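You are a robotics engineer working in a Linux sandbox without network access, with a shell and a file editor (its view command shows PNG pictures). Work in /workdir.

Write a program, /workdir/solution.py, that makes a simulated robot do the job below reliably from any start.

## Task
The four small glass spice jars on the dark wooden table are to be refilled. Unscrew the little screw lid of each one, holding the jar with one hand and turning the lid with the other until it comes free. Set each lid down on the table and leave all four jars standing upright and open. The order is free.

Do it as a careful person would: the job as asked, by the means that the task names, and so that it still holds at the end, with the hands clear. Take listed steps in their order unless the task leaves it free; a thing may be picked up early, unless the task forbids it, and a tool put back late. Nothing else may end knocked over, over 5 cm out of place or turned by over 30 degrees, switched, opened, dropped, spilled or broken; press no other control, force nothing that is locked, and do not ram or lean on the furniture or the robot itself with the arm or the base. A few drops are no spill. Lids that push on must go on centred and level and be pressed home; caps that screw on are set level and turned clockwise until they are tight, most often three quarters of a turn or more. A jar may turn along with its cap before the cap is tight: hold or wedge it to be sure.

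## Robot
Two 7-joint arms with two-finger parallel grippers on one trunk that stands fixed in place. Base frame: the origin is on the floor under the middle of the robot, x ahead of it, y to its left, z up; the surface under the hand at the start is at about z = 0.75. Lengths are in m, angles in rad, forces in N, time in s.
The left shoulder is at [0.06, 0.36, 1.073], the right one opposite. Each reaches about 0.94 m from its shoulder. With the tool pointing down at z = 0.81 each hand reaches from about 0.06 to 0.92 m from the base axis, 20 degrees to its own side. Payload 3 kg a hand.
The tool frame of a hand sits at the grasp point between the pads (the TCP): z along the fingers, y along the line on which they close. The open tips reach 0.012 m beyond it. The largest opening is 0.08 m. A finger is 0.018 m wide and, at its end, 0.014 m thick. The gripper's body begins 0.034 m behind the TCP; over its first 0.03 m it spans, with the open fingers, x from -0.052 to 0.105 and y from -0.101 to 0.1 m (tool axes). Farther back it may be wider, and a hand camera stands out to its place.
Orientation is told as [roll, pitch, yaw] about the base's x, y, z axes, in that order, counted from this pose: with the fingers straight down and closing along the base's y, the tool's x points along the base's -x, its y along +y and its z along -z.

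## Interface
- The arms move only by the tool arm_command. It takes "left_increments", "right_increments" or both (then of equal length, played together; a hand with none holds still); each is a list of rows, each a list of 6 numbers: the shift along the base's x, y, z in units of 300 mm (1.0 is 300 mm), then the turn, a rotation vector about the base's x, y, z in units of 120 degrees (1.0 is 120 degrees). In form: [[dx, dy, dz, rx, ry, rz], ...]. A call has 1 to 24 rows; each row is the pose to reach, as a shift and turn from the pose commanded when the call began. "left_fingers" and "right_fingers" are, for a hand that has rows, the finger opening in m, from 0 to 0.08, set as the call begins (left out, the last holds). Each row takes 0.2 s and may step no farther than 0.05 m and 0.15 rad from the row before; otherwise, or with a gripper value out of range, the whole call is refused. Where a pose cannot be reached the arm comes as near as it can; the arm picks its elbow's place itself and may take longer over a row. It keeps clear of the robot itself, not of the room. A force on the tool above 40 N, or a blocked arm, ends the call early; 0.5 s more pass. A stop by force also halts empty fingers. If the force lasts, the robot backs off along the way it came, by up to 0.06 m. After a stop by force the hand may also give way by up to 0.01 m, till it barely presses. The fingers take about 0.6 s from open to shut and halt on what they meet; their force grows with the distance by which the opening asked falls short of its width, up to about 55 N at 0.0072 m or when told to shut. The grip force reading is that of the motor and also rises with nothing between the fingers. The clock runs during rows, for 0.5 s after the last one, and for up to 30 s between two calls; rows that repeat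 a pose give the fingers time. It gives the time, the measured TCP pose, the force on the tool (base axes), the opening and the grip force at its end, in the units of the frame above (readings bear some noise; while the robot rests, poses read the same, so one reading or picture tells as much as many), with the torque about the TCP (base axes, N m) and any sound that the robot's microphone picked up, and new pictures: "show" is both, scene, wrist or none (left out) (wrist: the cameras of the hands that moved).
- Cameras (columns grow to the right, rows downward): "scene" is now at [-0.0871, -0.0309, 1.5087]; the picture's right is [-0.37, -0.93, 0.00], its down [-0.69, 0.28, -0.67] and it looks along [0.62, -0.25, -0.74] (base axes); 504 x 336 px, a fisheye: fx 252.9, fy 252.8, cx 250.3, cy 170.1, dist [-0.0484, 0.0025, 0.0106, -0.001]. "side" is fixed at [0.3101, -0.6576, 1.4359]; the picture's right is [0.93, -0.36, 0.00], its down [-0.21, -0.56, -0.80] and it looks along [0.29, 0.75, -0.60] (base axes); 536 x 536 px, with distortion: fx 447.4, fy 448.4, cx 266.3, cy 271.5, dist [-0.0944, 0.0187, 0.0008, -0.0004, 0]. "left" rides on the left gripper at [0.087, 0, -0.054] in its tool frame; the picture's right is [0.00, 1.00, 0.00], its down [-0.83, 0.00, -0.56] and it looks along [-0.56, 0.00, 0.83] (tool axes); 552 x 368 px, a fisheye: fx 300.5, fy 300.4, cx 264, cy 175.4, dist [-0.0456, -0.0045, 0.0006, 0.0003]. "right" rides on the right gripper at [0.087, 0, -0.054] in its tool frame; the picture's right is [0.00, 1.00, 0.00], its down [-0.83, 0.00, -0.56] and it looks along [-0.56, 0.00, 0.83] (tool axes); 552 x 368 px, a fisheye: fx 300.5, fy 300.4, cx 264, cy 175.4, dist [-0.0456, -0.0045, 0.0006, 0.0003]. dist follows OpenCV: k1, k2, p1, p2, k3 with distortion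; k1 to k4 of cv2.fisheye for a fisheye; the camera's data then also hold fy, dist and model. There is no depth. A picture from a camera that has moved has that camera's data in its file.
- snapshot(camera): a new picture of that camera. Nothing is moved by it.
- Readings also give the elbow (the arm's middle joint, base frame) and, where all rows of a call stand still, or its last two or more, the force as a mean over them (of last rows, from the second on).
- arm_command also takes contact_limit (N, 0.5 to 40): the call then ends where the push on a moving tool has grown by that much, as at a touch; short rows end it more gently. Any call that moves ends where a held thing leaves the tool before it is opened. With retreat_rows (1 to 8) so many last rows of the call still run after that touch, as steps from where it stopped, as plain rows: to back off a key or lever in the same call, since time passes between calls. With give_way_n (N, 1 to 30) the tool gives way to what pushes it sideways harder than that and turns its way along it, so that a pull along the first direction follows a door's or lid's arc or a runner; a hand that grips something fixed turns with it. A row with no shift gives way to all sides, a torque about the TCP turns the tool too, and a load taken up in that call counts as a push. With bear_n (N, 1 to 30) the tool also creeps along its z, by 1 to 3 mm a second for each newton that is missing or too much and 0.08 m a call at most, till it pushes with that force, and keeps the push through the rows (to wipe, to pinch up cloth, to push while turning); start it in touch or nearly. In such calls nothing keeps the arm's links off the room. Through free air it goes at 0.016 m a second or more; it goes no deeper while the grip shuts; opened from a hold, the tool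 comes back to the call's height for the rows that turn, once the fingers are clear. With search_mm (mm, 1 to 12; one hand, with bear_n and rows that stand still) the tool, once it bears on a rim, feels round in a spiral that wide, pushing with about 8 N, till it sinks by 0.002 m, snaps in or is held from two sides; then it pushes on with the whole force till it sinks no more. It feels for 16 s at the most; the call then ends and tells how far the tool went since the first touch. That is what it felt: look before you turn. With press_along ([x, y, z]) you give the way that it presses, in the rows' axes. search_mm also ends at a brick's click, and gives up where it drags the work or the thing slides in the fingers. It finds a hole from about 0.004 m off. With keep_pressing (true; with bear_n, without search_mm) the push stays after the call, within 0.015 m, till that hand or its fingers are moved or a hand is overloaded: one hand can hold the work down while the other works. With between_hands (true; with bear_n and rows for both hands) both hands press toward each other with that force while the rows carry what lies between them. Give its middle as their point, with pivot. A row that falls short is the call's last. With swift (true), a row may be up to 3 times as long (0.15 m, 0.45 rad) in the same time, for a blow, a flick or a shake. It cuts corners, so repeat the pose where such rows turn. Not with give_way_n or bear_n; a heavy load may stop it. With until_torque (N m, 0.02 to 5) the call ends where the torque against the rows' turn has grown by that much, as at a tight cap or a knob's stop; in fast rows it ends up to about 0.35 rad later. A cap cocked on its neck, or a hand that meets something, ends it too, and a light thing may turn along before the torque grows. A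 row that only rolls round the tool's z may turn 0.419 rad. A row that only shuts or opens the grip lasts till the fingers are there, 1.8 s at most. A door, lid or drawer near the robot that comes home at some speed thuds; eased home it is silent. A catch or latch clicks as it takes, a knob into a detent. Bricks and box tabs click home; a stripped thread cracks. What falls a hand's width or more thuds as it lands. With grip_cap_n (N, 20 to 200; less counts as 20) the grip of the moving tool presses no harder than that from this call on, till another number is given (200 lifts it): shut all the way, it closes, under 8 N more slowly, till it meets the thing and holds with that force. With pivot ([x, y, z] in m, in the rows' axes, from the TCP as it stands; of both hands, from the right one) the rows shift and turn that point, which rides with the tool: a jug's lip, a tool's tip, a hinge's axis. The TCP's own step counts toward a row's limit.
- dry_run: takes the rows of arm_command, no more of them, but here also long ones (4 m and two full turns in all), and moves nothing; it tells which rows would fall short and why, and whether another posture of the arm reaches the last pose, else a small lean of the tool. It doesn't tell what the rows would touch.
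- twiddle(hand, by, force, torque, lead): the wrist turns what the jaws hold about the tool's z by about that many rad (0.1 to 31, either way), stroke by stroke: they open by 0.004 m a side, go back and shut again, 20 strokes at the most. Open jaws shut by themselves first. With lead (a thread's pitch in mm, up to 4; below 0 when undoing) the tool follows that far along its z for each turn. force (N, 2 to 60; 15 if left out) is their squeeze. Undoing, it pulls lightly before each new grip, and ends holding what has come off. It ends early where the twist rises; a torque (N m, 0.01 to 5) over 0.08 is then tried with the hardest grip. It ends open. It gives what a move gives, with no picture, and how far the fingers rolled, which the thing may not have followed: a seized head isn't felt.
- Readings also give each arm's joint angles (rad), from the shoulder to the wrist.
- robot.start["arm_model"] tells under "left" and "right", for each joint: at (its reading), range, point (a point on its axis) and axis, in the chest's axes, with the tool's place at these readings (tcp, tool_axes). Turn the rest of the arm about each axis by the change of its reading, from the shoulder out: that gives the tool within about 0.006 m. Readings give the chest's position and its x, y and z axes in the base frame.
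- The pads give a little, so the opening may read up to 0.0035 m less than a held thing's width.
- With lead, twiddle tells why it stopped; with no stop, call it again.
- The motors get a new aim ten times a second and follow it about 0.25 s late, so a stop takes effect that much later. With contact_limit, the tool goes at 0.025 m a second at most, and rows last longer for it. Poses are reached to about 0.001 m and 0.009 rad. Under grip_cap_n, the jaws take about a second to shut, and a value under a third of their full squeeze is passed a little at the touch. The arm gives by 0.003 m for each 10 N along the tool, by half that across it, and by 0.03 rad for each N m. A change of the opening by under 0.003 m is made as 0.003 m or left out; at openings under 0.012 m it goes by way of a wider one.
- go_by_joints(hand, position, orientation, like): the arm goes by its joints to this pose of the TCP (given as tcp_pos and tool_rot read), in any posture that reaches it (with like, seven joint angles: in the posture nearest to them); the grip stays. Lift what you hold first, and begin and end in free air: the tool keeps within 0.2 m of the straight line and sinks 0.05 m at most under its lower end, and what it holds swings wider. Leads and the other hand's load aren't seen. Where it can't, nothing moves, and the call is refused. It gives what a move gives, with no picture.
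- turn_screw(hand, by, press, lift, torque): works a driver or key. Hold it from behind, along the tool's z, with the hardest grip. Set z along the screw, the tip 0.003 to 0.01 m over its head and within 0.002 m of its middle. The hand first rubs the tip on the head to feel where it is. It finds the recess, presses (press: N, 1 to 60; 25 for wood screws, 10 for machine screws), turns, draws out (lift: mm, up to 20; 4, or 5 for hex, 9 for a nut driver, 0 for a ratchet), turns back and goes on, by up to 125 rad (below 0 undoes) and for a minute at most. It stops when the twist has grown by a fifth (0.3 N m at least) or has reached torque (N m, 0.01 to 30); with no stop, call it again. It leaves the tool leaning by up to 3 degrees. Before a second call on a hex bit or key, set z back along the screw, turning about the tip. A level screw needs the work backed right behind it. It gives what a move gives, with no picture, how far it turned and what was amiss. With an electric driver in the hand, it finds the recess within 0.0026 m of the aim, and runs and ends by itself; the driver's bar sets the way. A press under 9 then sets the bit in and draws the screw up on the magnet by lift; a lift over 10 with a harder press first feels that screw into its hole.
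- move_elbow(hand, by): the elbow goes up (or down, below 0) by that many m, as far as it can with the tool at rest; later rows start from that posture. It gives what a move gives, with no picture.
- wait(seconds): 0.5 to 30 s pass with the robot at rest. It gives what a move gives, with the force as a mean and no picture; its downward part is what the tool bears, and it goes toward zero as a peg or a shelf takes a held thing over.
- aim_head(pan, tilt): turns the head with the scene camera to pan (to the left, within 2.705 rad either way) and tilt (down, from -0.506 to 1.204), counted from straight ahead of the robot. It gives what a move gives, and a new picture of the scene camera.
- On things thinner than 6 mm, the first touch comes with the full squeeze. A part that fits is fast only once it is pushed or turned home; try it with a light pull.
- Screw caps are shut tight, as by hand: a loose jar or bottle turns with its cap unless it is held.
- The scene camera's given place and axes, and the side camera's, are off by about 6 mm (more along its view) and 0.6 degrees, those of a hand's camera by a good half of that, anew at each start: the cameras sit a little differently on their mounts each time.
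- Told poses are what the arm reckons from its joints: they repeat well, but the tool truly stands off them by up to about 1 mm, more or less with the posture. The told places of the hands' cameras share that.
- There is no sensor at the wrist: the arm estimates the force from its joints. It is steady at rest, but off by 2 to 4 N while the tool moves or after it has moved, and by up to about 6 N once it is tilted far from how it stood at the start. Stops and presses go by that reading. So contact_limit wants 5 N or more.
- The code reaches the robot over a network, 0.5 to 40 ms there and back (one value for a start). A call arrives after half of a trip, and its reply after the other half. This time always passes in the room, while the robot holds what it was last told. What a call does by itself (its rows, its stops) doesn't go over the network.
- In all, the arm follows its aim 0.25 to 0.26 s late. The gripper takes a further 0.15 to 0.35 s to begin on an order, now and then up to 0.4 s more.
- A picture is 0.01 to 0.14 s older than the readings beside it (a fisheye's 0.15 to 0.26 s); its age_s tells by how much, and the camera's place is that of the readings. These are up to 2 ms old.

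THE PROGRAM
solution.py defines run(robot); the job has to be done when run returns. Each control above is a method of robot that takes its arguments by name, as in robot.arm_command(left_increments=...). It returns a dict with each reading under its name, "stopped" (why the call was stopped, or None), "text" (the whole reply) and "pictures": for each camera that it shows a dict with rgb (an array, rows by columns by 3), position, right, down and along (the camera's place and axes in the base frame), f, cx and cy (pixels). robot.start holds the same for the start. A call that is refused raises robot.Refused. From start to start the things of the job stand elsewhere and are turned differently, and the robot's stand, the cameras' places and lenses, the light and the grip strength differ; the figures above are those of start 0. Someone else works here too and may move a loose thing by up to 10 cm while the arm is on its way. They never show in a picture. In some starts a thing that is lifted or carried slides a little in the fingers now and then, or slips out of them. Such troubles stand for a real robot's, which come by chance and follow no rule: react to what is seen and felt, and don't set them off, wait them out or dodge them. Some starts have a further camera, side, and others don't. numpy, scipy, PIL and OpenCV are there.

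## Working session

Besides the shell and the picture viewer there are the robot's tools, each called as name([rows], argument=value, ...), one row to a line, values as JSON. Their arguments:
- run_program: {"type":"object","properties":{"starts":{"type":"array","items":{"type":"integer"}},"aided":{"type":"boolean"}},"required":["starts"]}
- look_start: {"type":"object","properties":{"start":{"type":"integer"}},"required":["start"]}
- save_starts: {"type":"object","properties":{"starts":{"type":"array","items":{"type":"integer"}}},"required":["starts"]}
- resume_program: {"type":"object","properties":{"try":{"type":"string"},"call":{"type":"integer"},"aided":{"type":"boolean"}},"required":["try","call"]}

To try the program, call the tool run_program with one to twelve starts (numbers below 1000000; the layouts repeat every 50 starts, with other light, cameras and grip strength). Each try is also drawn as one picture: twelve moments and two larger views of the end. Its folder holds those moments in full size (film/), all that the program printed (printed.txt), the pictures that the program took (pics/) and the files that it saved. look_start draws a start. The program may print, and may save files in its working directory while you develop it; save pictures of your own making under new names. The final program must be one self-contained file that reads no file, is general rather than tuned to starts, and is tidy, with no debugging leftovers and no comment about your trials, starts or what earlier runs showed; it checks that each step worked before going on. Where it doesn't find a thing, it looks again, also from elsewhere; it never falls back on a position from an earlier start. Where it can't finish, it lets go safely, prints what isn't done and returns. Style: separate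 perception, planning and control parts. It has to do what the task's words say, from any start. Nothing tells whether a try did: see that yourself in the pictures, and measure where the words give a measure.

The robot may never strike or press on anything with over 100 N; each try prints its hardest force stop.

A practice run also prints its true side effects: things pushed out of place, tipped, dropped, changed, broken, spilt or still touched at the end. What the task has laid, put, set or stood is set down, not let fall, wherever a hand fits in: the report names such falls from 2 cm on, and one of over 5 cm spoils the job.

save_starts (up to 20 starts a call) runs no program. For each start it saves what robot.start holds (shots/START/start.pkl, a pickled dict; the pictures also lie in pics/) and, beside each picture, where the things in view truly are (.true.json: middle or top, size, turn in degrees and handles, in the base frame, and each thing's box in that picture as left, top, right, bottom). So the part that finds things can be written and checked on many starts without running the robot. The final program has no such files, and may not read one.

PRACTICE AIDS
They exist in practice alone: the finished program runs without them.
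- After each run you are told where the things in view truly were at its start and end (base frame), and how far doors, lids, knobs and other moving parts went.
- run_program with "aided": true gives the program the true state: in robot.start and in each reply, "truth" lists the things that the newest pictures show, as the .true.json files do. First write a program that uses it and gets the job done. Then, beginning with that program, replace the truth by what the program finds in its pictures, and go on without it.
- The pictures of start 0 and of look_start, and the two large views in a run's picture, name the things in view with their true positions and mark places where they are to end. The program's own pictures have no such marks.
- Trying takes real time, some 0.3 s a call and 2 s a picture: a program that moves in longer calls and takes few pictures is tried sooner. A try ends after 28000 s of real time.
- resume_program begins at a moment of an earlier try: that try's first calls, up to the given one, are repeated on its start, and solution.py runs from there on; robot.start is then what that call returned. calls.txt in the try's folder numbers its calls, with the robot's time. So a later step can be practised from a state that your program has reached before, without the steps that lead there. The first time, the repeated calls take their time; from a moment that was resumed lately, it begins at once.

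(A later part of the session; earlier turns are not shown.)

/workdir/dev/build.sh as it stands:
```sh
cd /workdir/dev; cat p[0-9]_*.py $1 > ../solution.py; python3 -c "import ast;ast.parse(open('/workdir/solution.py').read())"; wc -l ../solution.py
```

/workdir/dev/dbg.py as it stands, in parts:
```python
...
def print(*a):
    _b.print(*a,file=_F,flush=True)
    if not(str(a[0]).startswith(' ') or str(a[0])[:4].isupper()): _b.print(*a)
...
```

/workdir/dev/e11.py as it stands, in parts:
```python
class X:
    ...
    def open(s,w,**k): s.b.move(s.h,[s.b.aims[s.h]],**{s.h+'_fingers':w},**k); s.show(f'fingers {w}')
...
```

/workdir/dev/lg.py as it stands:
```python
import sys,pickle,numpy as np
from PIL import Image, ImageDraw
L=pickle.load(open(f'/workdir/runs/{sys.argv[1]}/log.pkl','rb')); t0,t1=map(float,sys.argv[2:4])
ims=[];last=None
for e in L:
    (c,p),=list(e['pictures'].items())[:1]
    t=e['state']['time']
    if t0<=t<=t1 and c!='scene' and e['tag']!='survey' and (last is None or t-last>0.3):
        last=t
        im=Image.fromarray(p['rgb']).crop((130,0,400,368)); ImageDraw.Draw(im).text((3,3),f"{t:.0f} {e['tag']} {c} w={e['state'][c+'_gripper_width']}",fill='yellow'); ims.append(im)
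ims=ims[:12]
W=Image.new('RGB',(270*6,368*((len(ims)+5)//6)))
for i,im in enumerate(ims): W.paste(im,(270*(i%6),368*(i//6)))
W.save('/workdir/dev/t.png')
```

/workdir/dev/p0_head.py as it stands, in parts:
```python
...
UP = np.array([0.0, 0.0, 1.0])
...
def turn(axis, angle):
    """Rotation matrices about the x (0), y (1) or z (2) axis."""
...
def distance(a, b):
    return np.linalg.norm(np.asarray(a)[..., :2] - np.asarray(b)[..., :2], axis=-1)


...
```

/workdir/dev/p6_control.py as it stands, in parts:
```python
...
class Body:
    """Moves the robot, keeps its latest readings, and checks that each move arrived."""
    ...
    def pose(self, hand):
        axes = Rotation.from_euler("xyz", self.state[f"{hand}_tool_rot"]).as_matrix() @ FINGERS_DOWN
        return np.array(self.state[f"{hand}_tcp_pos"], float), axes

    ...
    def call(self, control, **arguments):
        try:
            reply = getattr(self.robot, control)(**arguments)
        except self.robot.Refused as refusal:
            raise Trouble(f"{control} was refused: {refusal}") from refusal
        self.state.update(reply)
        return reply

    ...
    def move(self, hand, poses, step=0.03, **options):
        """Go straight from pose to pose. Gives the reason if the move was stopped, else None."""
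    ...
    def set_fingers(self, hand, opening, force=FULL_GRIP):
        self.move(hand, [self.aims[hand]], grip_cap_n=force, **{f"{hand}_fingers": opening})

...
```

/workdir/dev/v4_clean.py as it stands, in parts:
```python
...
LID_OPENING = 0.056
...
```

```bash
cd /workdir/runs/065_start745; cat printed.txt; grep -n "t=3[5-9][0-9]\.\|t=4[0-7][0-9]\." trace.txt | cut -c1-220 | head -120
```

```text
Looking again, because the lid slid out of the left hand.
Looking again, because the right hand did not arrive: stopped in row 3 (right hand): the held thing left the tool; the commanded pose is now the measured one.
Looking again, because the left hand did not arrive: stopped in row 11 (left hand): the held thing left the tool; the commanded pose is now the measured one.
Looking again, because the left hand did not arrive: it fell short.
Looking again, because the left hand did not arrive: it fell short.
Looking again, because the right hand did not arrive: stopped in row 1 (right hand): the held thing left the tool; the commanded pose is now the measured one.
Looking again, because the left hand did not arrive: it fell short.
Not done: the shut jar at x = 0.46, y = -0.17 is no longer seen.
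205:    t=351.4 unscrew arm l p=[0.5991, -0.1222, 0.8506] F=[0.4, -0.5, 2.7] Tz=-0.12 w=0.0564 oF=[2.9, 3.1, -0.9] ow=0.0412  
206:    t=353.1 unscrew arm l p=[0.599, -0.1215, 0.8504] F=[0.9, -1.8, 0.8] Tz=-0.22 w=0.0387 oF=[4.1, 1.9, -1.0] ow=0.0412  
207:    t=355.8 unscrew arm l p=[0.5997, -0.1218, 0.8514] F=[3.5, -2.4, 0.4] Tz=-0.16 w=0.0387 oF=[0.9, 4.9, -0.6] ow=0.0412  
208:    t=356.9 lid_lifts arm l p=[0.5995, -0.1216, 0.8526] F=[6.8, -2.1, -5.5] Tz=-0.17 w=0.0387 oF=[-1.5, 3.9, 2.7] ow=0.0412  
209:    t=357.7 lid_lifts arm l p=[0.6001, -0.122, 0.8514] F=[3.1, -2.8, 1.8] Tz=-0.11 w=0.0387 oF=[1.3, 3.7, -1.1] ow=0.0412  
211:    t=358.6 unscrew arm l p=[0.5991, -0.122, 0.8514] F=[0.6, -0.5, 0.7] Tz=-0.08 w=0.0558 oF=[3.7, 2.1, -0.7] ow=0.0412  
212:    t=361.3 unscrew arm l p=[0.5997, -0.1217, 0.85] F=[-0.7, -0.7, 1.7] Tz=-0.07 w=0.0558 oF=[3.7, 2.8, -1.3] ow=0.0412  
213:    t=362.9 unscrew arm l p=[0.5997, -0.1213, 0.85] F=[0.7, -0.1, 2.3] Tz=-0.11 w=0.0391 oF=[4.6, 2.0, -1.8] ow=0.0412  
214:    t=365.7 unscrew arm l p=[0.6001, -0.1214, 0.8513] F=[2.6, -1.3, 0.6] Tz=-0.03 w=0.0391 oF=[2.8, 4.6, -0.8] ow=0.0412  
215:    t=366.8 lid_lifts arm l p=[0.5993, -0.1218, 0.8557] F=[0.5, -1.9, 0.1] Tz=-0.05 w=0.0391 oF=[2.7, 3.0, -1.1] ow=0.0412  
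216:    t=367.7 lid_lifts arm l p=[0.5996, -0.1218, 0.8587] F=[2.4, -0.1, -0.1] Tz=-0.14 w=0.0391 oF=[3.1, 2.7, -1.1] ow=0.0412  
218:    t=369.2 lay_lid_down arm l p=[0.6005, -0.1219, 0.8862] F=[-0.5, -0.1, 2.3] Tz=-0.1 w=0.0291 oF=[3.4, 3.4, -1.1] ow=0.0412 stopped in row 4 (left hand): the held thing left the tool; the commanded pose is now the 
219:    t=370.5 open_jar arm l p=[0.6005, -0.1218, 0.8863] F=[-0.5, -0.1, 2.1] Tz=-0.11 w=0.0353 oF=[3.0, 3.5, -1.0] ow=0.0412  
220:    t=371.7 open_jar arm l p=[0.6005, -0.1218, 0.8863] F=[-0.4, -0.2, 2.1] Tz=-0.09 w=0.0415 oF=[2.9, 3.4, -0.9] ow=0.0412  
222:    t=372.9 open_jar arm l p=[0.6005, -0.1218, 0.8863] F=[-0.3, -0.1, 2.1] Tz=-0.09 w=0.0564 oF=[3.1, 3.4, -1.0] ow=0.0412  
223:    t=374.6 open_jar arm l p=[0.6007, -0.1214, 1.0003] F=[0.7, -0.7, -0.1] Tz=-0.12 w=0.0564 oF=[3.4, 3.5, -0.9] ow=0.0412  
224:    t=377.3 rest go_ l p=[0.3994, 0.3298, 1.23] F=[-0.1, -1.3, 0.9] Tz=0.01 w=0.0564 oF=[2.9, 2.9, -1.5] ow=0.0412  
225:    t=378.4 open_jar arm r p=[0.5982, -0.1227, 0.813] F=[3.2, 3.2, -1.5] Tz=0.17 w=0.0474 oF=[0.1, -1.4, 0.3] ow=0.0564  
226:    t=379.4 open_jar arm r p=[0.5982, -0.1227, 0.813] F=[3.1, 3.1, -1.6] Tz=0.18 w=0.0533 oF=[0.2, -1.5, 0.1] ow=0.0564  
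228:    t=380.5 open_jar arm r p=[0.5982, -0.1227, 0.8131] F=[3.3, 3.2, -1.6] Tz=0.18 w=0.0704 oF=[0.1, -1.6, 0.2] ow=0.0564  
229:    t=383.2 open_jar arm r p=[0.5979, -0.1227, 1.0002] F=[3.2, 1.9, -0.1] Tz=0.25 w=0.0704 oF=[0.9, 1.4, 0.6] ow=0.0564  
230:    t=387.5 rest go_ r p=[0.3998, -0.3301, 1.2302] F=[1.2, 1.4, -1.1] Tz=0.09 w=0.0704 oF=[-0.4, 0.2, 0.4] ow=0.0564  
232:    t=391.8 survey arm l p=[0.4201, 0.1199, 1.0999] F=[0.7, 0.4, 1.1] Tz=-0.27 w=0.0564 oF=[0.5, 1.1, -0.6] ow=0.0704  
233:    t=397.0 survey arm l p=[0.5799, 0.2503, 1.1203] F=[1.5, -0.4, 0.6] Tz=-0.03 w=0.0564 oF=[-0.5, -0.3, 0.3] ow=0.0704  
234:    t=400.4 rest go_ l p=[0.4, 0.3303, 1.2299] F=[-0.5, -1.1, 1.5] Tz=-0.05 w=0.0564 oF=[-0.2, 0.5, -0.1] ow=0.0704  
237:    t=403.8 open_jar arm l p=[0.4002, 0.3303, 1.2299] F=[-0.5, -1.1, 1.7] Tz=-0.07 w=0.0704 oF=[0.0, 0.7, 0.0] ow=0.0704  
238:    t=407.0 open_jar go_ l p=[0.5647, -0.1284, 1.0002] F=[-1.0, -0.3, -0.3] Tz=0.03 w=0.0704 oF=[1.8, 0.8, -0.7] ow=0.0704  
239:    t=408.1 hold_jar arm l p=[0.5653, -0.1282, 0.9279] F=[-1.3, 0.5, -0.8] Tz=-0.16 w=0.0704 oF=[1.5, 0.5, -0.5] ow=0.0704  
240:    t=414.3 hold_jar arm l p=[0.5648, -0.1282, 0.8135] F=[0.0, -0.3, 1.3] Tz=0.04 w=0.0704 oF=[1.5, 0.5, -0.6] ow=0.0704  
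241:    t=417.2 hold_jar arm l p=[0.5979, -0.1225, 0.8129] F=[-2.1, 1.1, -0.2] Tz=-0.23 w=0.0704 oF=[1.5, 0.4, -0.3] ow=0.0704  
242:    t=419.0 hold_jar arm l p=[0.5977, -0.1227, 0.8129] F=[-2.0, 1.7, -0.3] Tz=-0.26 w=0.0412 oF=[1.5, 0.4, -0.3] ow=0.0704  
243:    t=420.2 open_jar arm r p=[0.4, -0.3299, 1.23] F=[1.5, 0.5, -0.5] Tz=0.17 w=0.0564 oF=[-1.9, 1.5, -0.4] ow=0.0412  
244:    t=423.4 open_jar go_ r p=[0.6391, -0.1146, 1.0002] F=[0.9, -1.3, -1.2] Tz=0.11 w=0.0564 oF=[-3.0, 2.5, -0.2] ow=0.0412  
245:    t=425.1 unscrew arm r p=[0.6143, -0.1188, 0.8992] F=[0.3, 1.8, -0.4] Tz=0.18 w=0.0564 oF=[-2.7, 2.1, -0.5] ow=0.0412  
246:    t=427.7 unscrew arm r p=[0.5994, -0.122, 0.8501] F=[1.1, -0.1, -1.8] Tz=0.13 w=0.0564 oF=[-2.8, 2.6, -0.2] ow=0.0412  
247:    t=429.4 unscrew arm r p=[0.5994, -0.1225, 0.8501] F=[1.3, -0.6, -0.8] Tz=0.11 w=0.0391 oF=[-2.2, 1.3, 0.1] ow=0.0412  
248:    t=430.5 lid_lifts arm r p=[0.5996, -0.1224, 0.8523] F=[2.6, -2.0, -7.2] Tz=0.1 w=0.0391 oF=[-2.5, 0.5, 3.0] ow=0.0412  
249:    t=431.2 lid_lifts arm r p=[0.5994, -0.1218, 0.8501] F=[1.7, -2.7, -1.6] Tz=0.23 w=0.0391 oF=[-2.3, 1.6, 0.2] ow=0.0412  
251:    t=434.0 unscrew arm r p=[0.6006, -0.1173, 0.8519] F=[4.6, 11.6, -4.2] Tz=-0.54 w=0.0375 oF=[-6.8, -12.1, 1.0] ow=0.0422  
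252:    t=435.1 lid_lifts arm r p=[0.6007, -0.1174, 0.8543] F=[7.0, 11.2, -9.8] Tz=-0.33 w=0.0372 oF=[-7.8, -11.2, 6.6] ow=0.0422  
253:    t=435.8 lid_lifts arm r p=[0.6004, -0.117, 0.8521] F=[5.0, 11.1, -2.9] Tz=-0.38 w=0.0372 oF=[-6.4, -12.9, 0.9] ow=0.0422  
255:    t=438.0 unscrew arm r p=[0.6012, -0.1142, 0.8514] F=[0.6, 1.8, -1.2] Tz=0.02 w=0.0564 oF=[-2.4, -0.1, 1.3] ow=0.0422  
256:    t=440.8 unscrew arm r p=[0.5997, -0.1216, 0.8501] F=[1.5, 1.0, -0.8] Tz=0.35 w=0.0564 oF=[-2.3, 0.1, 1.4] ow=0.0422  
257:    t=442.4 unscrew arm r p=[0.5995, -0.1227, 0.85] F=[2.0, -1.2, -2.9] Tz=0.23 w=0.0387 oF=[-1.2, 3.5, 1.5] ow=0.0422  
258:    t=445.1 unscrew arm r p=[0.6011, -0.1157, 0.8521] F=[10.8, 12.8, -6.6] Tz=-0.46 w=0.0357 oF=[-11.6, -11.9, 2.9] ow=0.0422  
259:    t=446.5 lid_lifts arm r p=[0.6029, -0.1128, 0.8596] F=[0.1, 2.7, -0.4] Tz=0.05 w=0.0 oF=[-1.7, -0.8, 0.2] ow=0.0422 stopped in row 3 (right hand): the held thing left the tool; the commanded pose is now the measu
260:    t=447.8 open_jar arm r p=[0.6029, -0.1132, 0.8595] F=[1.8, 0.8, -1.4] Tz=0.19 w=0.0555 oF=[-1.2, -0.4, -0.6] ow=0.0422  
261:    t=449.9 open_jar arm r p=[0.6029, -0.1133, 1.0] F=[2.1, 2.0, -2.2] Tz=0.02 w=0.0555 oF=[-1.0, -0.8, -0.2] ow=0.0422  
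262:    t=454.7 rest go_ r p=[0.3996, -0.3302, 1.2299] F=[1.1, 0.9, -0.6] Tz=0.11 w=0.0555 oF=[-0.2, 0.5, -1.7] ow=0.0422  
263:    t=456.0 open_jar arm l p=[0.585, -0.1348, 0.8131] F=[-0.2, -0.3, -0.9] Tz=0.01 w=0.0484 oF=[1.2, 1.0, -0.7] ow=0.0555  
264:    t=457.1 open_jar arm l p=[0.585, -0.1348, 0.8131] F=[-0.4, -0.1, -0.7] Tz=0.0 w=0.0542 oF=[1.2, 1.0, -0.6] ow=0.0555  
266:    t=458.1 open_jar arm l p=[0.585, -0.1348, 0.8131] F=[-0.5, -0.3, -0.9] Tz=0.0 w=0.0605 oF=[1.1, 1.0, -0.6] ow=0.0555  
268:    t=459.3 open_jar arm l p=[0.585, -0.1348, 0.8131] F=[-0.2, -0.2, -0.7] Tz=0.0 w=0.0704 oF=[1.1, 1.1, -0.7] ow=0.0555  
269:    t=461.8 open_jar arm l p=[0.585, -0.1348, 0.9996] F=[-1.8, 0.5, -1.9] Tz=-0.03 w=0.0704 oF=[1.2, 1.0, -0.8] ow=0.0555  
270:    t=462.5 open_jar arm l p=[0.5974, -0.1225, 1.0005] F=[-1.4, -0.5, -1.1] Tz=-0.1 w=0.0704 oF=[1.3, 0.6, -0.3] ow=0.0555  
271:    t=465.8 rest go_ l p=[0.3999, 0.3301, 1.2305] F=[1.0, -0.8, 0.6] Tz=-0.05 w=0.0704 oF=[-0.1, 1.9, 0.6] ow=0.0555  
275:    t=469.6 open_jar arm r p=[0.3997, -0.3302, 1.2299] F=[0.1, 2.0, 0.4] Tz=0.17 w=0.0694 oF=[0.6, -0.9, 0.7] ow=0.0704  
276:    t=473.3 open_jar go_ r p=[0.5602, -0.1621, 0.9996] F=[3.3, 2.7, 1.8] Tz=0.19 w=0.0694 oF=[1.2, -0.3, 1.4] ow=0.0704  
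277:    t=474.4 hold_jar arm r p=[0.5591, -0.1613, 0.9278] F=[3.3, 3.8, 0.2] Tz=0.12 w=0.0694 oF=[-0.3, -0.4, 0.9] ow=0.0704  
```

```bash
cd /workdir/runs/065_start745; sed -n 470,530p trace.txt | cut -c1-260; ls; ls film
```

```text
    t=827.3 lid_lifts arm r p=[0.4868, -0.1569, 0.852] F=[-0.2, -1.1, -2.8] Tz=0.19 w=0.0 oF=[-1.8, -1.1, -1.7] ow=0.0391 stopped in row 1 (right hand): the held thing left the tool; the commanded pose is now the measured one 
    t=828.5 open_jar arm r p=[0.4864, -0.1571, 0.852] F=[-1.2, -1.1, -2.3] Tz=0.18 w=0.0558 oF=[-0.4, 0.6, -2.3] ow=0.0391  
    t=830.6 open_jar arm r p=[0.4866, -0.1575, 1.0002] F=[0.1, 1.4, -2.0] Tz=0.26 w=0.0558 oF=[-0.6, -1.3, -2.2] ow=0.0391  
    t=835.0 rest go_ r p=[0.4, -0.3301, 1.2299] F=[1.7, 0.7, -0.9] Tz=0.17 w=0.0558 oF=[-1.2, -1.7, -2.5] ow=0.0391  
    t=836.5 open_jar arm l p=[0.4658, -0.1661, 0.8142] F=[-1.9, -1.6, -0.3] Tz=0.2 w=0.045 oF=[1.6, 0.7, -0.9] ow=0.0558  
    t=837.4 open_jar arm l p=[0.4657, -0.1661, 0.8141] F=[-1.5, -1.6, -0.7] Tz=0.2 w=0.0512 oF=[1.6, 0.7, -1.0] ow=0.0558  
SHIFT False (268, 296) 0 0.997 0.997 alt 0.955
    t=838.6 open_jar arm l p=[0.4658, -0.1661, 0.8142] F=[-1.6, -1.7, -0.7] Tz=0.21 w=0.0701 oF=[1.7, 0.7, -0.9] ow=0.0558  
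    t=841.1 open_jar arm l p=[0.4653, -0.1657, 1.0012] F=[-1.3, -0.4, -0.4] Tz=0.05 w=0.0701 oF=[1.0, 0.4, -1.1] ow=0.0558  
    t=841.8 open_jar arm l p=[0.479, -0.1605, 1.0001] F=[-1.2, 1.2, -1.3] Tz=-0.04 w=0.0701 oF=[1.6, 0.4, -1.1] ow=0.0558  
    t=845.7 rest go_ l p=[0.3996, 0.3305, 1.2297] F=[0.7, -2.4, 0.3] Tz=-0.06 w=0.0701 oF=[-0.2, 1.1, -0.7] ow=0.0558  
Looking again, because the right hand did not arrive: stopped in row 1 (right hand): the held thing left the tool; the commanded pose is now the measured one.
SURVEY t=847 P[[0.53, 0.45, 0.11]] O[0.672, -0.194]3:1.20 S[0.461, -0.166]3:1.56 O[0.41, 0.161]3:0.98 O[0.599, 0.0]3:1.04 L[0.538, -0.08]3:1.81 L[0.62, 0.181]2:0.47 L[0.538, -0.24]3:1.57
OPEN_JAR [0.461, -0.166] holder right 90.0
    t=850.1 open_jar arm r p=[0.4002, -0.3299, 1.2298] F=[-0.2, 0.8, -0.7] Tz=0.2 w=0.0698 oF=[1.9, -2.5, -0.4] ow=0.0701  
    t=852.8 open_jar go_ r p=[0.4609, -0.201, 0.9996] F=[1.4, 3.4, 1.6] Tz=0.52 w=0.0698 oF=[0.8, -0.5, 1.1] ow=0.0701  
    t=853.9 hold_jar arm r p=[0.4604, -0.2004, 0.9275] F=[2.8, 2.4, 0.8] Tz=0.49 w=0.0698 oF=[0.7, 0.1, 1.6] ow=0.0701  
    t=860.1 hold_jar arm r p=[0.4607, -0.2007, 0.8131] F=[3.2, 2.6, 0.5] Tz=0.61 w=0.0698 oF=[0.8, -0.1, 0.7] ow=0.0701  
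    t=862.9 hold_jar arm r p=[0.461, -0.1671, 0.8131] F=[3.4, 1.4, -0.9] Tz=0.39 w=0.0698 oF=[1.1, 0.2, 0.6] ow=0.0701  
    t=864.8 hold_jar arm r p=[0.4607, -0.1676, 0.8136] F=[3.1, 1.1, 2.1] Tz=0.48 w=0.0428 oF=[1.0, 0.0, 0.6] ow=0.0701  
    t=865.9 open_jar arm l p=[0.3997, 0.3301, 1.2297] F=[1.2, -0.1, 0.5] Tz=-0.08 w=0.0561 oF=[3.0, 1.4, 2.1] ow=0.0428  
    t=868.6 open_jar go_ l p=[0.4607, -0.1261, 0.9996] F=[0.6, -2.1, 1.9] Tz=-0.03 w=0.0561 oF=[2.3, 2.4, 2.2] ow=0.0428  
    t=870.4 unscrew arm l p=[0.4608, -0.1507, 0.9] F=[1.0, -0.9, 2.0] Tz=-0.11 w=0.0561 oF=[2.3, 2.4, 1.8] ow=0.0428  
    t=873.0 unscrew arm l p=[0.4608, -0.1654, 0.8503] F=[0.7, -0.2, 2.3] Tz=-0.19 w=0.0561 oF=[2.0, 2.0, 2.2] ow=0.0428  
    t=878.5 unscrew arm l p=[0.4606, -0.1653, 0.8506] F=[2.4, -1.4, 4.2] Tz=-0.24 w=0.0409 oF=[1.3, 2.3, 1.9] ow=0.0425  
    t=879.2 unscrew arm l p=[0.4606, -0.1653, 0.8506] F=[2.2, -1.4, 4.1] Tz=-0.25 w=0.0409 oF=[1.3, 2.2, 1.7] ow=0.0425  
    t=880.4 lid_lifts arm l p=[0.4603, -0.1652, 0.8509] F=[4.1, -2.1, -4.6] Tz=-0.26 w=0.0409 oF=[0.7, 2.2, 2.9] ow=0.0425  
    t=881.1 lid_lifts arm l p=[0.4603, -0.1655, 0.8506] F=[2.9, -1.5, 3.5] Tz=-0.22 w=0.0409 oF=[1.2, 1.6, 2.4] ow=0.0425  
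LID_LIFTS False
    t=883.8 unscrew arm l p=[0.4694, -0.1653, 0.8543] F=[21.5, -5.6, 2.1] Tz=-0.33 w=0.0254 oF=[-16.1, 8.9, 6.2] ow=0.0418  
    t=885.6 open_jar arm l p=[0.4693, -0.1653, 0.8539] F=[0.5, -0.7, 1.0] Tz=-0.08 w=0.0561 oF=[3.7, 3.8, 1.9] ow=0.0412  
    t=887.7 open_jar arm l p=[0.4603, -0.1658, 0.9965] F=[0.1, 0.7, -1.0] Tz=-0.12 w=0.0561 oF=[3.3, 2.5, 0.4] ow=0.0412  
    t=888.5 open_jar arm l p=[0.4692, -0.1651, 1.0004] F=[-0.7, -0.7, -0.4] Tz=0.03 w=0.0561 oF=[3.1, 2.6, 0.6] ow=0.0412  
    t=891.0 rest go_ l p=[0.3997, 0.3298, 1.2303] F=[1.7, -2.1, -0.4] Tz=-0.1 w=0.0561 oF=[2.5, 3.0, 1.0] ow=0.0412  
    t=892.1 open_jar arm r p=[0.4607, -0.1677, 0.8133] F=[2.7, 3.1, -1.3] Tz=0.47 w=0.0474 oF=[1.5, -2.1, -0.5] ow=0.0561  
    t=893.3 open_jar arm r p=[0.4607, -0.1677, 0.8133] F=[2.7, 3.0, -1.6] Tz=0.46 w=0.0533 oF=[1.5, -2.2, -0.3] ow=0.0561  ['heard: crash, thud, thud']
SHIFT True (278, 299) -7 0.501 0.479 alt 0.501
    t=894.4 open_jar arm r p=[0.4607, -0.1677, 0.8133] F=[2.7, 3.1, -1.5] Tz=0.45 w=0.0592 oF=[1.6, -2.0, -0.3] ow=0.0561  
SHIFT False (278, 299) 0 0.999 0.999 alt 0.986
    t=895.6 open_jar arm r p=[0.4607, -0.1677, 0.8133] F=[2.6, 3.2, -1.4] Tz=0.46 w=0.0704 oF=[1.5, -2.1, -0.4] ow=0.0561  
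    t=898.1 open_jar arm r p=[0.4606, -0.168, 0.9994] F=[2.2, 3.4, -2.3] Tz=0.5 w=0.0704 oF=[1.2, -2.1, 0.2] ow=0.0561  
    t=900.9 rest go_ r p=[0.3998, -0.33, 1.2304] F=[0.9, 0.1, -0.8] Tz=-0.05 w=0.0704 oF=[0.0, -1.0, 1.3] ow=0.0561  
Looking again, because the left hand did not arrive: it fell short.
    t=905.2 survey arm l p=[0.4194, 0.1203, 1.0994] F=[0.5, -0.6, 0.7] Tz=0.01 w=0.0561 oF=[0.7, 1.7, -1.1] ow=0.0704  
    t=910.1 survey arm l p=[0.5798, 0.2501, 1.1194] F=[1.8, -0.9, 1.9] Tz=0.0 w=0.0561 oF=[0.7, 0.4, -1.3] ow=0.0704  
    t=913.6 rest go_ l p=[0.3999, 0.33, 1.2298] F=[1.7, -0.6, 0.2] Tz=-0.02 w=0.0561 oF=[-0.1, 0.9, -0.3] ow=0.0704  
    t=917.4 survey arm r p=[0.4197, -0.1201, 1.0999] F=[-0.9, -0.1, -0.6] Tz=0.02 w=0.0704 oF=[1.6, -1.7, 2.3] ow=0.0561  
    t=922.4 survey arm r p=[0.5804, -0.2499, 1.1205] F=[0.5, 2.4, -0.4] Tz=0.04 w=0.0704 oF=[1.8, -0.2, 0.2] ow=0.0561  
    t=925.7 rest go_ r p=[0.3994, -0.3299, 1.2304] F=[1.4, 1.1, -1.5] Tz=0.17 w=0.0704 oF=[-0.5, -0.9, 1.5] ow=0.0561  
SURVEY t=926 P[[0.53, 0.45, 0.11]] O[0.672, -0.194]7:1.39 S[0.461, -0.166]0:0.00 O[0.41, 0.159]5:1.06 O[0.599, 0.0]7:1.10 L[0.538, -0.079]7:1.98 L[0.62, 0.181]5:0.99 L[0.538, -0.239]7:2.07
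TRANSFER right open jar lift 0.007 [0.599, 0.0] -> [0.794, 0.015] z-axis [0.34, 0.0, -0.94]
    t=929.8 transfer arm r p=[0.3999, -0.3297, 1.2302] F=[1.0, 1.4, -1.5] Tz=0.21 w=0.0564 oF=[-0.3, -0.8, 1.5] ow=0.0561  
    t=932.2 transfer go_ r p=[0.5995, 0.0003, 0.9997] F=[1.0, 0.0, -0.4] Tz=0.16 w=0.0564 oF=[0.8, -1.7, 1.1] ow=0.0561  
    t=933.5 transfer arm r p=[0.5989, 0.0001, 0.9364] F=[1.0, 1.8, 0.4] Tz=0.22 w=0.0564 oF=[0.6, -1.1, 0.9] ow=0.0561  
SIGHT right open jar [0.601, 0.001] d=[2.0, 1.0] q=0.87
    t=938.7 transfer arm r p=[0.6014, 0.0012, 0.8468] F=[1.7, 1.2, -0.7] Tz=0.26 w=0.0564 oF=[1.0, -1.0, 1.1] ow=0.0561  
    t=940.8 transfer arm r p=[0.6012, 0.0013, 0.8471] F=[0.8, 2.6, -1.1] Tz=0.1 w=0.0329 oF=[1.0, -0.9, 1.0] ow=0.0561  
    t=941.8 carry arm r p=[0.601, 0.0012, 0.8533] F=[0.5, 1.4, -2.8] Tz=0.08 w=0.0329 oF=[1.2, -1.0, 1.1] ow=0.0561  
    t=944.3 carry arm r p=[0.6993, 0.0001, 0.8539] F=[-0.5, 2.4, -2.2] Tz=-0.03 w=0.0329 oF=[1.5, -1.2, 0.9] ow=0.0561  
    t=946.1 carry arm r p=[0.6995, 0.0003, 0.8473] F=[-0.8, 2.1, -0.5] Tz=0.07 w=0.0329 oF=[0.6, -0.8, 1.1] ow=0.0561 stopped in row 6 (right hand): the force on the tool changed by as much as was asked; the commanded pose now lies on the row's line, as far al
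    t=947.0 carry arm r p=[0.6986, -0.0003, 0.8536] F=[0.5, 1.9, -2.0] Tz=0.1 w=0.0329 oF=[0.6, -0.8, 1.1] ow=0.0561  
calls.txt
film
film.png
log.pkl
pics
printed.txt
solution.py
trace.txt
00_0s.png
01_39s.png
02_74s.png
03_122s.png
04_200s.png
05_303s.png
06_409s.png
07_546s.png
08_643s.png
09_777s.png
10_892s.png
11_985s.png
```

```bash
cd /workdir; python3 dev/lg.py 065_start745 368 470; sed -n 1,5p runs/065_start745/calls.txt; grep -n " 36[5-9]\.\| 37[0-9]\.\| 41[5-9]\.\| 42[0-9]\.\| 43[0-5]\." runs/065_start745/calls.txt | cut -c1-150
```

```text
1 1.9 s arm_command
2 4.3 s arm_command
3 5.5 s aim_head
4 6.5 s wait
5 6.5 s snapshot
243:243 365.7 s arm_command
244:244 366.8 s arm_command
245:245 367.7 s arm_command
246:246 369.2 s arm_command
247:247 370.5 s arm_command
248:248 370.6 s snapshot
249:249 371.7 s arm_command
250:250 371.7 s snapshot
251:251 372.9 s arm_command
252:252 374.6 s arm_command
253:253 377.3 s go_by_joints
254:254 378.4 s arm_command
255:255 378.4 s snapshot
256:256 379.4 s arm_command
257:257 379.4 s snapshot
278:278 415.4 s wait
279:279 415.4 s snapshot
280:280 417.2 s arm_command
281:281 419.0 s arm_command
282:282 420.2 s arm_command
283:283 423.4 s go_by_joints
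284:284 425.1 s arm_command
285:285 427.7 s arm_command
286:286 429.4 s arm_command
287:287 430.5 s arm_command
288:288 431.2 s arm_command
289:289 434.0 s arm_command
290:290 435.1 s arm_command
291:291 435.8 s arm_command
```

View /workdir/dev/t.png

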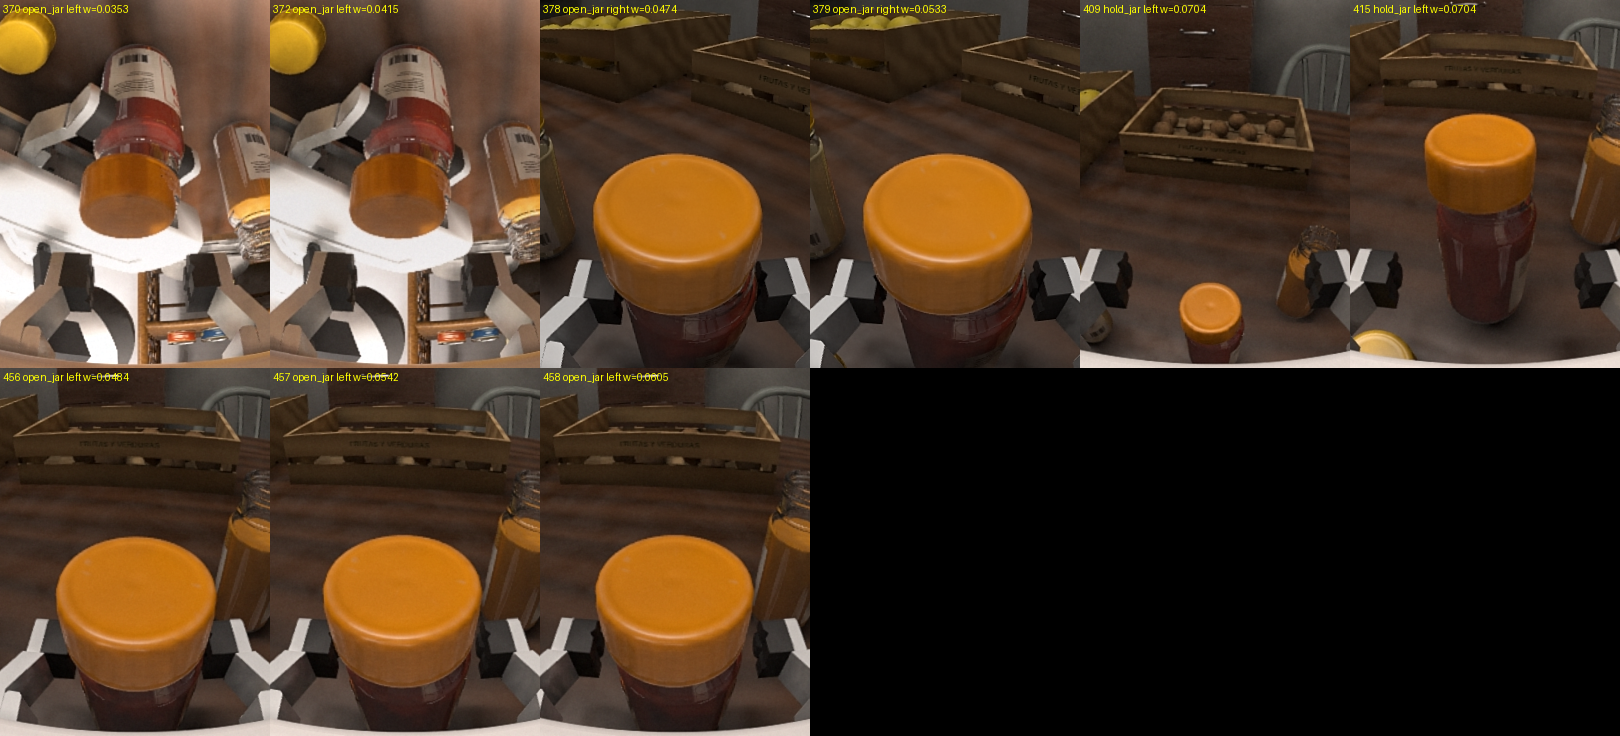

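```bash
cd /workdir/dev; cat > e13.py <<'EOF'

def run(robot):
    b=Body(robot); h='right'; o='left'
    def show(tag):
        r=b.call("snapshot",camera=o); st=b.state
        p=b.pose(h)[0]
        tr=[(t['name'],t['centre'],t['tilt']) for t in (r.get('truth') or []) if t['name'] in('spice jar','lid') and distance(t['centre'],p)<0.04]
        print(f"{tag:10s}",np.round(p,4).tolist(),'F',st[h+'_force'],'w',st[h+'_gripper_width'],'o',st[o+'_tcp_pos'],'oF',st[o+'_force'],st[o+'_gripper_width'],tr)
    show('start')
    p,a=b.aims[h]
    for dz in (5,8,11,14,17,20,24,28,32):
        r=b.move(h,[(p+dz*0.001*UP,a)],0.002); show(f'pull {dz}')
        if r: print(r); break
EOF
sh build.sh e13.py
```

```text
1688 ../solution.py
```

resume_program(try="065_start745", call=286, aided=true)

```text
start 745: the program ran to its end; ended at 439 s after 19 calls; force stops 1, the hardest at 40 N; side effects: spice jar was pushed out of place; spice jar was pushed out of place; spice jar is still touched; spice jar/cap is still touched; picture: runs/066_start745/film.png
truly, at the start (base frame, m): spice jar middle [0.41, 0.162, 0.8], turned -117.0 degrees; spice jar middle [0.672, -0.194, 0.8], turned 68.0 degrees; spice jar middle [0.691, -0.121, 0.8], turned 84.0 degrees; spice jar middle [0.8, 0.016, 0.8], turned -130.0 degrees; lid middle [0.672, -0.194, 0.844], turned 68.0 degrees; lid middle [0.691, -0.121, 0.844], turned 84.0 degrees; lid middle [0.41, 0.162, 0.844], turned -117.0 degrees; pumpkin middle [0.54, 0.445, 0.837], turned -89.0 degrees; lid middle [0.8, 0.016, 0.844], turned -130.0 degrees; walnut middle [0.896, -0.133, 0.771], turned -179.0 degrees; quince middle [0.888, 0.207, 0.795], turned -172.0 degrees; walnut middle [0.952, -0.148,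 0.771], turned -170.0 degrees; walnut middle [0.932, -0.103, 0.771], turned 29.0 degrees; quince middle [0.885, 0.303, 0.797], turned -156.0 degrees
truly, at the end (base frame, m): spice jar middle [0.41, 0.161, 0.8], turned -118.0 degrees; spice jar middle [0.671, -0.194, 0.8], turned 68.0 degrees; spice jar middle [0.601, -0.125, 0.817], turned 85.0 degrees; spice jar middle [0.6, 0.001, 0.8], turned -130.0 degrees; lid middle [0.595, -0.123, 0.867], turned 44.0 degrees; lid middle [0.537, -0.079, 0.759], turned 69.0 degrees; lid middle [0.6, 0.001, 0.844], turned -130.0 degrees; walnut middle [0.896, -0.133, 0.771], turned -179.0 degrees; walnut middle [0.895, -0.05, 0.772], turned -97.0 degrees; lid middle [0.62, 0.182, 0.759], turned -157.0 degrees; walnut middle [0.909, -0.179, 0.771], turned 30.0 degrees; walnut middle [0.932, -0.103, 0.771], turned 29.0 degrees; walnut middle [0.915, -0.008, 0.771], turned -77.0 degrees; walnut middle [0.937, -0.053, 0.771], turned -170.0 degrees; walnut crate middle [0.958, -0.069, 0.785], turned -89.0 degrees; walnut middle [0.98, -0.113, 0.771], turned 18.0 degrees
start      [0.5994, -0.1222, 0.8502] F [1.3, -0.6, -0.8] w 0.0391 o [0.5974, -0.1222, 0.813] oF [-2.2, 1.3, 0.1] 0.0412 [('spice jar', [0.6, -0.122, 0.8], 0), ('lid', [0.596, -0.12, 0.85], 0)]
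pull 5     [0.5994, -0.1224, 0.8526] F [3.3, -3.2, -8.9] w 0.0391 o [0.5977, -0.1228, 0.8153] oF [-2.5, 2.9, 5.4] 0.0412 [('spice jar', [0.601, -0.122, 0.802], 0), ('lid', [0.596, -0.12, 0.852], 0)]
pull 8     [0.5996, -0.1227, 0.8544] F [3.3, -3.4, -11.4] w 0.0391 o [0.5977, -0.1227, 0.8172] oF [-6.0, 2.2, 8.2] 0.0412 [('spice jar', [0.601, -0.122, 0.804], 0), ('lid', [0.596, -0.12, 0.854], 0)]
pull 11    [0.599, -0.1231, 0.8557] F [4.5, -2.6, -14.2] w 0.0391 o [0.5977, -0.1231, 0.8185] oF [-5.6, 2.8, 11.0] 0.0412 [('spice jar', [0.601, -0.123, 0.806], 0), ('lid', [0.596, -0.121, 0.855], 0)]
pull 14    [0.599, -0.1231, 0.8576] F [5.3, -3.4, -18.2] w 0.0391 o [0.5975, -0.1235, 0.8205] oF [-6.7, 3.0, 13.5] 0.0412 [('spice jar', [0.601, -0.123, 0.807], 1), ('lid', [0.595, -0.121, 0.857], 0)]
pull 17    [0.5994, -0.1235, 0.8595] F [5.4, -3.6, -20.6] w 0.0391 o [0.5982, -0.1241, 0.8225] oF [-8.2, 4.5, 17.3] 0.0412 [('spice jar', [0.601, -0.123, 0.809], 1), ('lid', [0.596, -0.121, 0.859], 1)]
pull 20    [0.5989, -0.1239, 0.8612] F [6.9, -4.6, -24.6] w 0.0391 o [0.5976, -0.1242, 0.8239] oF [-9.8, 3.9, 22.3] 0.0412 [('spice jar', [0.601, -0.124, 0.811], 1), ('lid', [0.595, -0.122, 0.861], 1)]
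pull 24    [0.599, -0.1242, 0.8634] F [7.5, -4.9, -28.6] w 0.0391 o [0.5981, -0.1246, 0.826] oF [-9.2, 5.9, 25.0] 0.0412 [('spice jar', [0.601, -0.124, 0.813], 1), ('lid', [0.596, -0.122, 0.863], 1)]
pull 28    [0.5988, -0.1246, 0.8659] F [9.3, -3.8, -34.6] w 0.0391 o [0.598, -0.1251, 0.8285] oF [-10.4, 3.6, 31.0] 0.0412 [('spice jar', [0.601, -0.125, 0.815], 1), ('lid', [0.596, -0.122, 0.865], 1)]
pull 32    [0.5987, -0.1253, 0.8678] F [1.7, -1.7, -1.7] w 0.0387 o [0.5978, -0.1256, 0.8304] oF [-2.0, 2.2, 1.6] 0.0415 [('spice jar', [0.601, -0.125, 0.817], 1), ('lid', [0.595, -0.123, 0.867], 1)]
stopped in row 3 (right hand): the force on the tool passed its limit at 40 N (the readings are from after the stop); the commanded pose is now the measured one
```

```bash
cd /workdir/dev; cat > e13.py <<'EOF'

def run(robot):
    b=Body(robot); h='right'; o='left'
    def show(tag):
        r=b.call("snapshot",camera=o); st=b.state
        p=b.pose(h)[0]
        tr=[(t['name'],t['centre'],t['tilt'],t.get('turn',t.get('yaw'))) for t in (r.get('truth') or []) if t['name'] in('spice jar','lid') and distance(t['centre'],p)<0.04]
        print(f"{tag:10s}",np.round(p,4).tolist(),'F',st[h+'_force'],'Tz',st[h+'_ft_torque'][2],'w',st[h+'_gripper_width'],'o',st[o+'_tcp_pos'],'oF',st[o+'_force'],st[o+'_gripper_width'],tr)
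    show('start')
    p,a=b.aims[h]
    b.open(h,LID_OPENING)
    p=np.array([0.5955,-0.1202,0.854])
    for s in range(3):
        b.move(h,[(p,a)],0.004); b.set_fingers(h,0.0); show('grip')
        for d in (20,40,60,80):
            r=b.move(h,[(p+0.0003*d/20*UP,turn(2,np.radians(d))@a)],0.002); show(f'turn {d}')
            if r: print(r); break
        q,c=b.aims[h]
        b.move(h,[(q+0.005*UP,c)],0.002); show('pull')
        if b.pose(h)[0][2]>q[2]+0.0038: break
        b.move(h,[(q,c)],0.002); b.open(h,LID_OPENING)
EOF
sh build.sh e13.py
```

```text
1696 ../solution.py
```

resume_program(try="065_start745", call=286, aided=true)

```text
start 745: the program ran to its end; ended at 468 s after 47 calls; force stops 0; side effects: spice jar was pushed out of place; spice jar was pushed out of place; spice jar is still touched; picture: runs/067_start745/film.png
truly, at the start (base frame, m): spice jar middle [0.41, 0.162, 0.8], turned -117.0 degrees; spice jar middle [0.672, -0.194, 0.8], turned 68.0 degrees; spice jar middle [0.691, -0.121, 0.8], turned 84.0 degrees; spice jar middle [0.8, 0.016, 0.8], turned -130.0 degrees; lid middle [0.672, -0.194, 0.844], turned 68.0 degrees; lid middle [0.691, -0.121, 0.844], turned 84.0 degrees; lid middle [0.41, 0.162, 0.844], turned -117.0 degrees; pumpkin middle [0.54, 0.445, 0.837], turned -89.0 degrees; lid middle [0.8, 0.016, 0.844], turned -130.0 degrees; walnut middle [0.896, -0.133, 0.771], turned -179.0 degrees; quince middle [0.888, 0.207, 0.795], turned -172.0 degrees; walnut middle [0.952, -0.148, 0.771], turned -170.0 degrees; walnut middle [0.932, -0.103, 0.771], turned 29.0 degrees; quince middle [0.885, 0.303, 0.797], turned -156.0 degrees
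truly, at the end (base frame, m): spice jar middle [0.41, 0.161, 0.8], turned -118.0 degrees; spice jar middle [0.671, -0.194, 0.8], turned 68.0 degrees; spice jar middle [0.601, -0.121, 0.8], turned 90.0 degrees; spice jar middle [0.6, 0.001, 0.8], turned -130.0 degrees; lid middle [0.596, -0.12, 0.85], turned 49.0 degrees; lid middle [0.537, -0.079, 0.759], turned 69.0 degrees; lid middle [0.6, 0.001, 0.844], turned -130.0 degrees; walnut middle [0.896, -0.133, 0.771], turned -179.0 degrees; lid middle [0.62, 0.182, 0.759], turned -157.0 degrees; walnut middle [0.895, -0.05, 0.772], turned -97.0 degrees; walnut middle [0.932, -0.103, 0.771], turned 29.0 degrees; walnut middle [0.915, -0.008, 0.771], turned -77.0 degrees; walnut middle [0.937, -0.053, 0.771], turned -170.0 degrees; walnut middle [0.952, -0.148, 0.771], turned -170.0 degrees; walnut crate middle [0.958, -0.069, 0.785], turned -89.0 degrees; walnut middle [0.98, -0.113, 0.771], turned 18.0 degrees
.813] oF [-1.6, 0.7, -1.6] 0.0415 [('spice jar', [0.6, -0.121, 0.8], 0, 89.0), ('lid', [0.595, -0.12, 0.85], 0, 48.0)]
turn 20    [0.5959, -0.1199, 0.8544] F [1.3, 1.3, -1.5] Tz -0.9 w 0.0384 o [0.5978, -0.1219, 0.813] oF [-2.3, 1.3, -0.7] 0.0418 [('spice jar', [0.601, -0.121, 0.8], 0, 93.0), ('lid', [0.596, -0.12, 0.85], 0, 52.0)]
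turn 40    [0.596, -0.1197, 0.8544] F [0.1, -0.8, -0.2] Tz -1.07 w 0.0384 o [0.5972, -0.1218, 0.8131] oF [-1.9, -1.2, 1.0] 0.0418 [('spice jar', [0.601, -0.121, 0.8], 0, 93.0), ('lid', [0.596, -0.12, 0.85], 0, 52.0)]
turn 60    [0.5965, -0.1201, 0.8545] F [2.3, 2.6, 3.0] Tz -0.67 w 0.0387 o [0.5968, -0.122, 0.8132] oF [-3.2, 1.7, 0.8] 0.0418 [('spice jar', [0.6, -0.121, 0.8], 0, 93.0), ('lid', [0.595, -0.12, 0.85], 0, 52.0)]
turn 80    [0.5974, -0.1179, 0.8547] F [6.9, 5.3, -3.8] Tz -1.0 w 0.0394 o [0.593, -0.1249, 0.8133] oF [-9.6, -4.5, 0.8] 0.0418 [('spice jar', [0.597, -0.124, 0.8], 0, 92.0), ('lid', [0.592, -0.123, 0.85], 0, 52.0)]
pull       [0.5971, -0.1186, 0.8574] F [7.5, 5.0, -10.0] Tz -0.96 w 0.0394 o [0.5934, -0.1257, 0.8158] oF [-10.0, -3.9, 5.8] 0.0418 [('spice jar', [0.597, -0.125, 0.803], 1, 92.0), ('lid', [0.591, -0.124, 0.853], 1, 51.0)]
grip       [0.5954, -0.1198, 0.8537] F [0.4, -1.2, -1.8] Tz -0.23 w 0.0387 o [0.5977, -0.1218, 0.8131] oF [-1.4, 0.3, -0.1] 0.0415 [('spice jar', [0.6, -0.121, 0.8], 0, 88.0), ('lid', [0.595, -0.12, 0.85], 0, 48.0)]
turn 20    [0.5952, -0.1197, 0.854] F [-2.1, 2.0, -0.8] Tz -0.92 w 0.0387 o [0.5982, -0.1221, 0.8133] oF [0.9, -0.4, -2.3] 0.0418 [('spice jar', [0.602, -0.121, 0.8], 0, 93.0), ('lid', [0.597, -0.12, 0.85], 0, 52.0)]
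turn 40    [0.5955, -0.1198, 0.854] F [1.7, 0.7, -2.0] Tz -0.7 w 0.0387 o [0.597, -0.1219, 0.8133] oF [-2.1, -1.3, -1.2] 0.0418 [('spice jar', [0.601, -0.121, 0.8], 0, 93.0), ('lid', [0.596, -0.12, 0.85], 0, 52.0)]
turn 60    [0.5962, -0.12, 0.8547] F [3.3, 0.6, -1.8] Tz -0.93 w 0.0387 o [0.5961, -0.1223, 0.8134] oF [-3.7, 0.9, 0.1] 0.0418 [('spice jar', [0.6, -0.121, 0.8], 1, 93.0), ('lid', [0.595, -0.12, 0.85], 1, 53.0)]
turn 80    [0.597, -0.1185, 0.8548] F [7.5, 5.8, -3.5] Tz -0.85 w 0.0394 o [0.5925, -0.1257, 0.8134] oF [-8.9, -4.9, 1.0] 0.0418 [('spice jar', [0.596, -0.125, 0.8], 0, 93.0), ('lid', [0.591, -0.124, 0.85], 0, 52.0)]
pull       [0.5967, -0.1187, 0.8572] F [8.4, 5.0, -8.8] Tz -0.89 w 0.0394 o [0.5928, -0.126, 0.8158] oF [-11.2, -4.5, 6.7] 0.0418 [('spice jar', [0.596, -0.125, 0.803], 1, 92.0), ('lid', [0.591, -0.124, 0.853], 1, 51.0)]
```

```bash
cd /workdir/dev; cat > e13.py <<'EOF'

def run(robot):
    b=Body(robot); h='right'; o='left'
    def show(tag):
        r=b.call("snapshot",camera=o); st=b.state
        p=b.pose(h)[0]
        tr=[(t['centre'],t['tilt'],t.get('turn',t.get('yaw'))) for t in (r.get('truth') or []) if t['name'] in('spice jar','lid') and distance(t['centre'],p)<0.04]
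        print(f"{tag:9s}",np.round(p,4).tolist(),'F',st[h+'_force'],'T',st[h+'_ft_torque'],'w',st[h+'_gripper_width'],tr)
    show('start')
    p,a=b.aims[h]; print(np.round(a,2).tolist())
    b.open(h,LID_OPENING)
    p=np.array([0.5955,-0.1202,0.852])
    b.move(h,[(p,a)],0.004); b.set_fingers(h,0.0); show('grip')
    off=np.array([0.0045,-0.0018,0]); u=off/np.linalg.norm(off); v=np.cross(UP,u)
    for name,ax in (('v',v),('u',u)):
      for d in (8,-8,16,-16,0):
        R=Rotation.from_rotvec(np.radians(d)*ax).as_matrix()
        r=b.move(h,[(p+0.004*UP,R@a)],0.002); show(f'{name} {d}')
        if r: print(r); return
    for d in (4,8,-4,-8,0):
        r=b.move(h,[(p+0.004*UP+u*d/1000,a)],0.002); show(f'push {d}')
        if r: print(r); return
EOF
sh build.sh e13.py
```

```text
1697 ../solution.py
```

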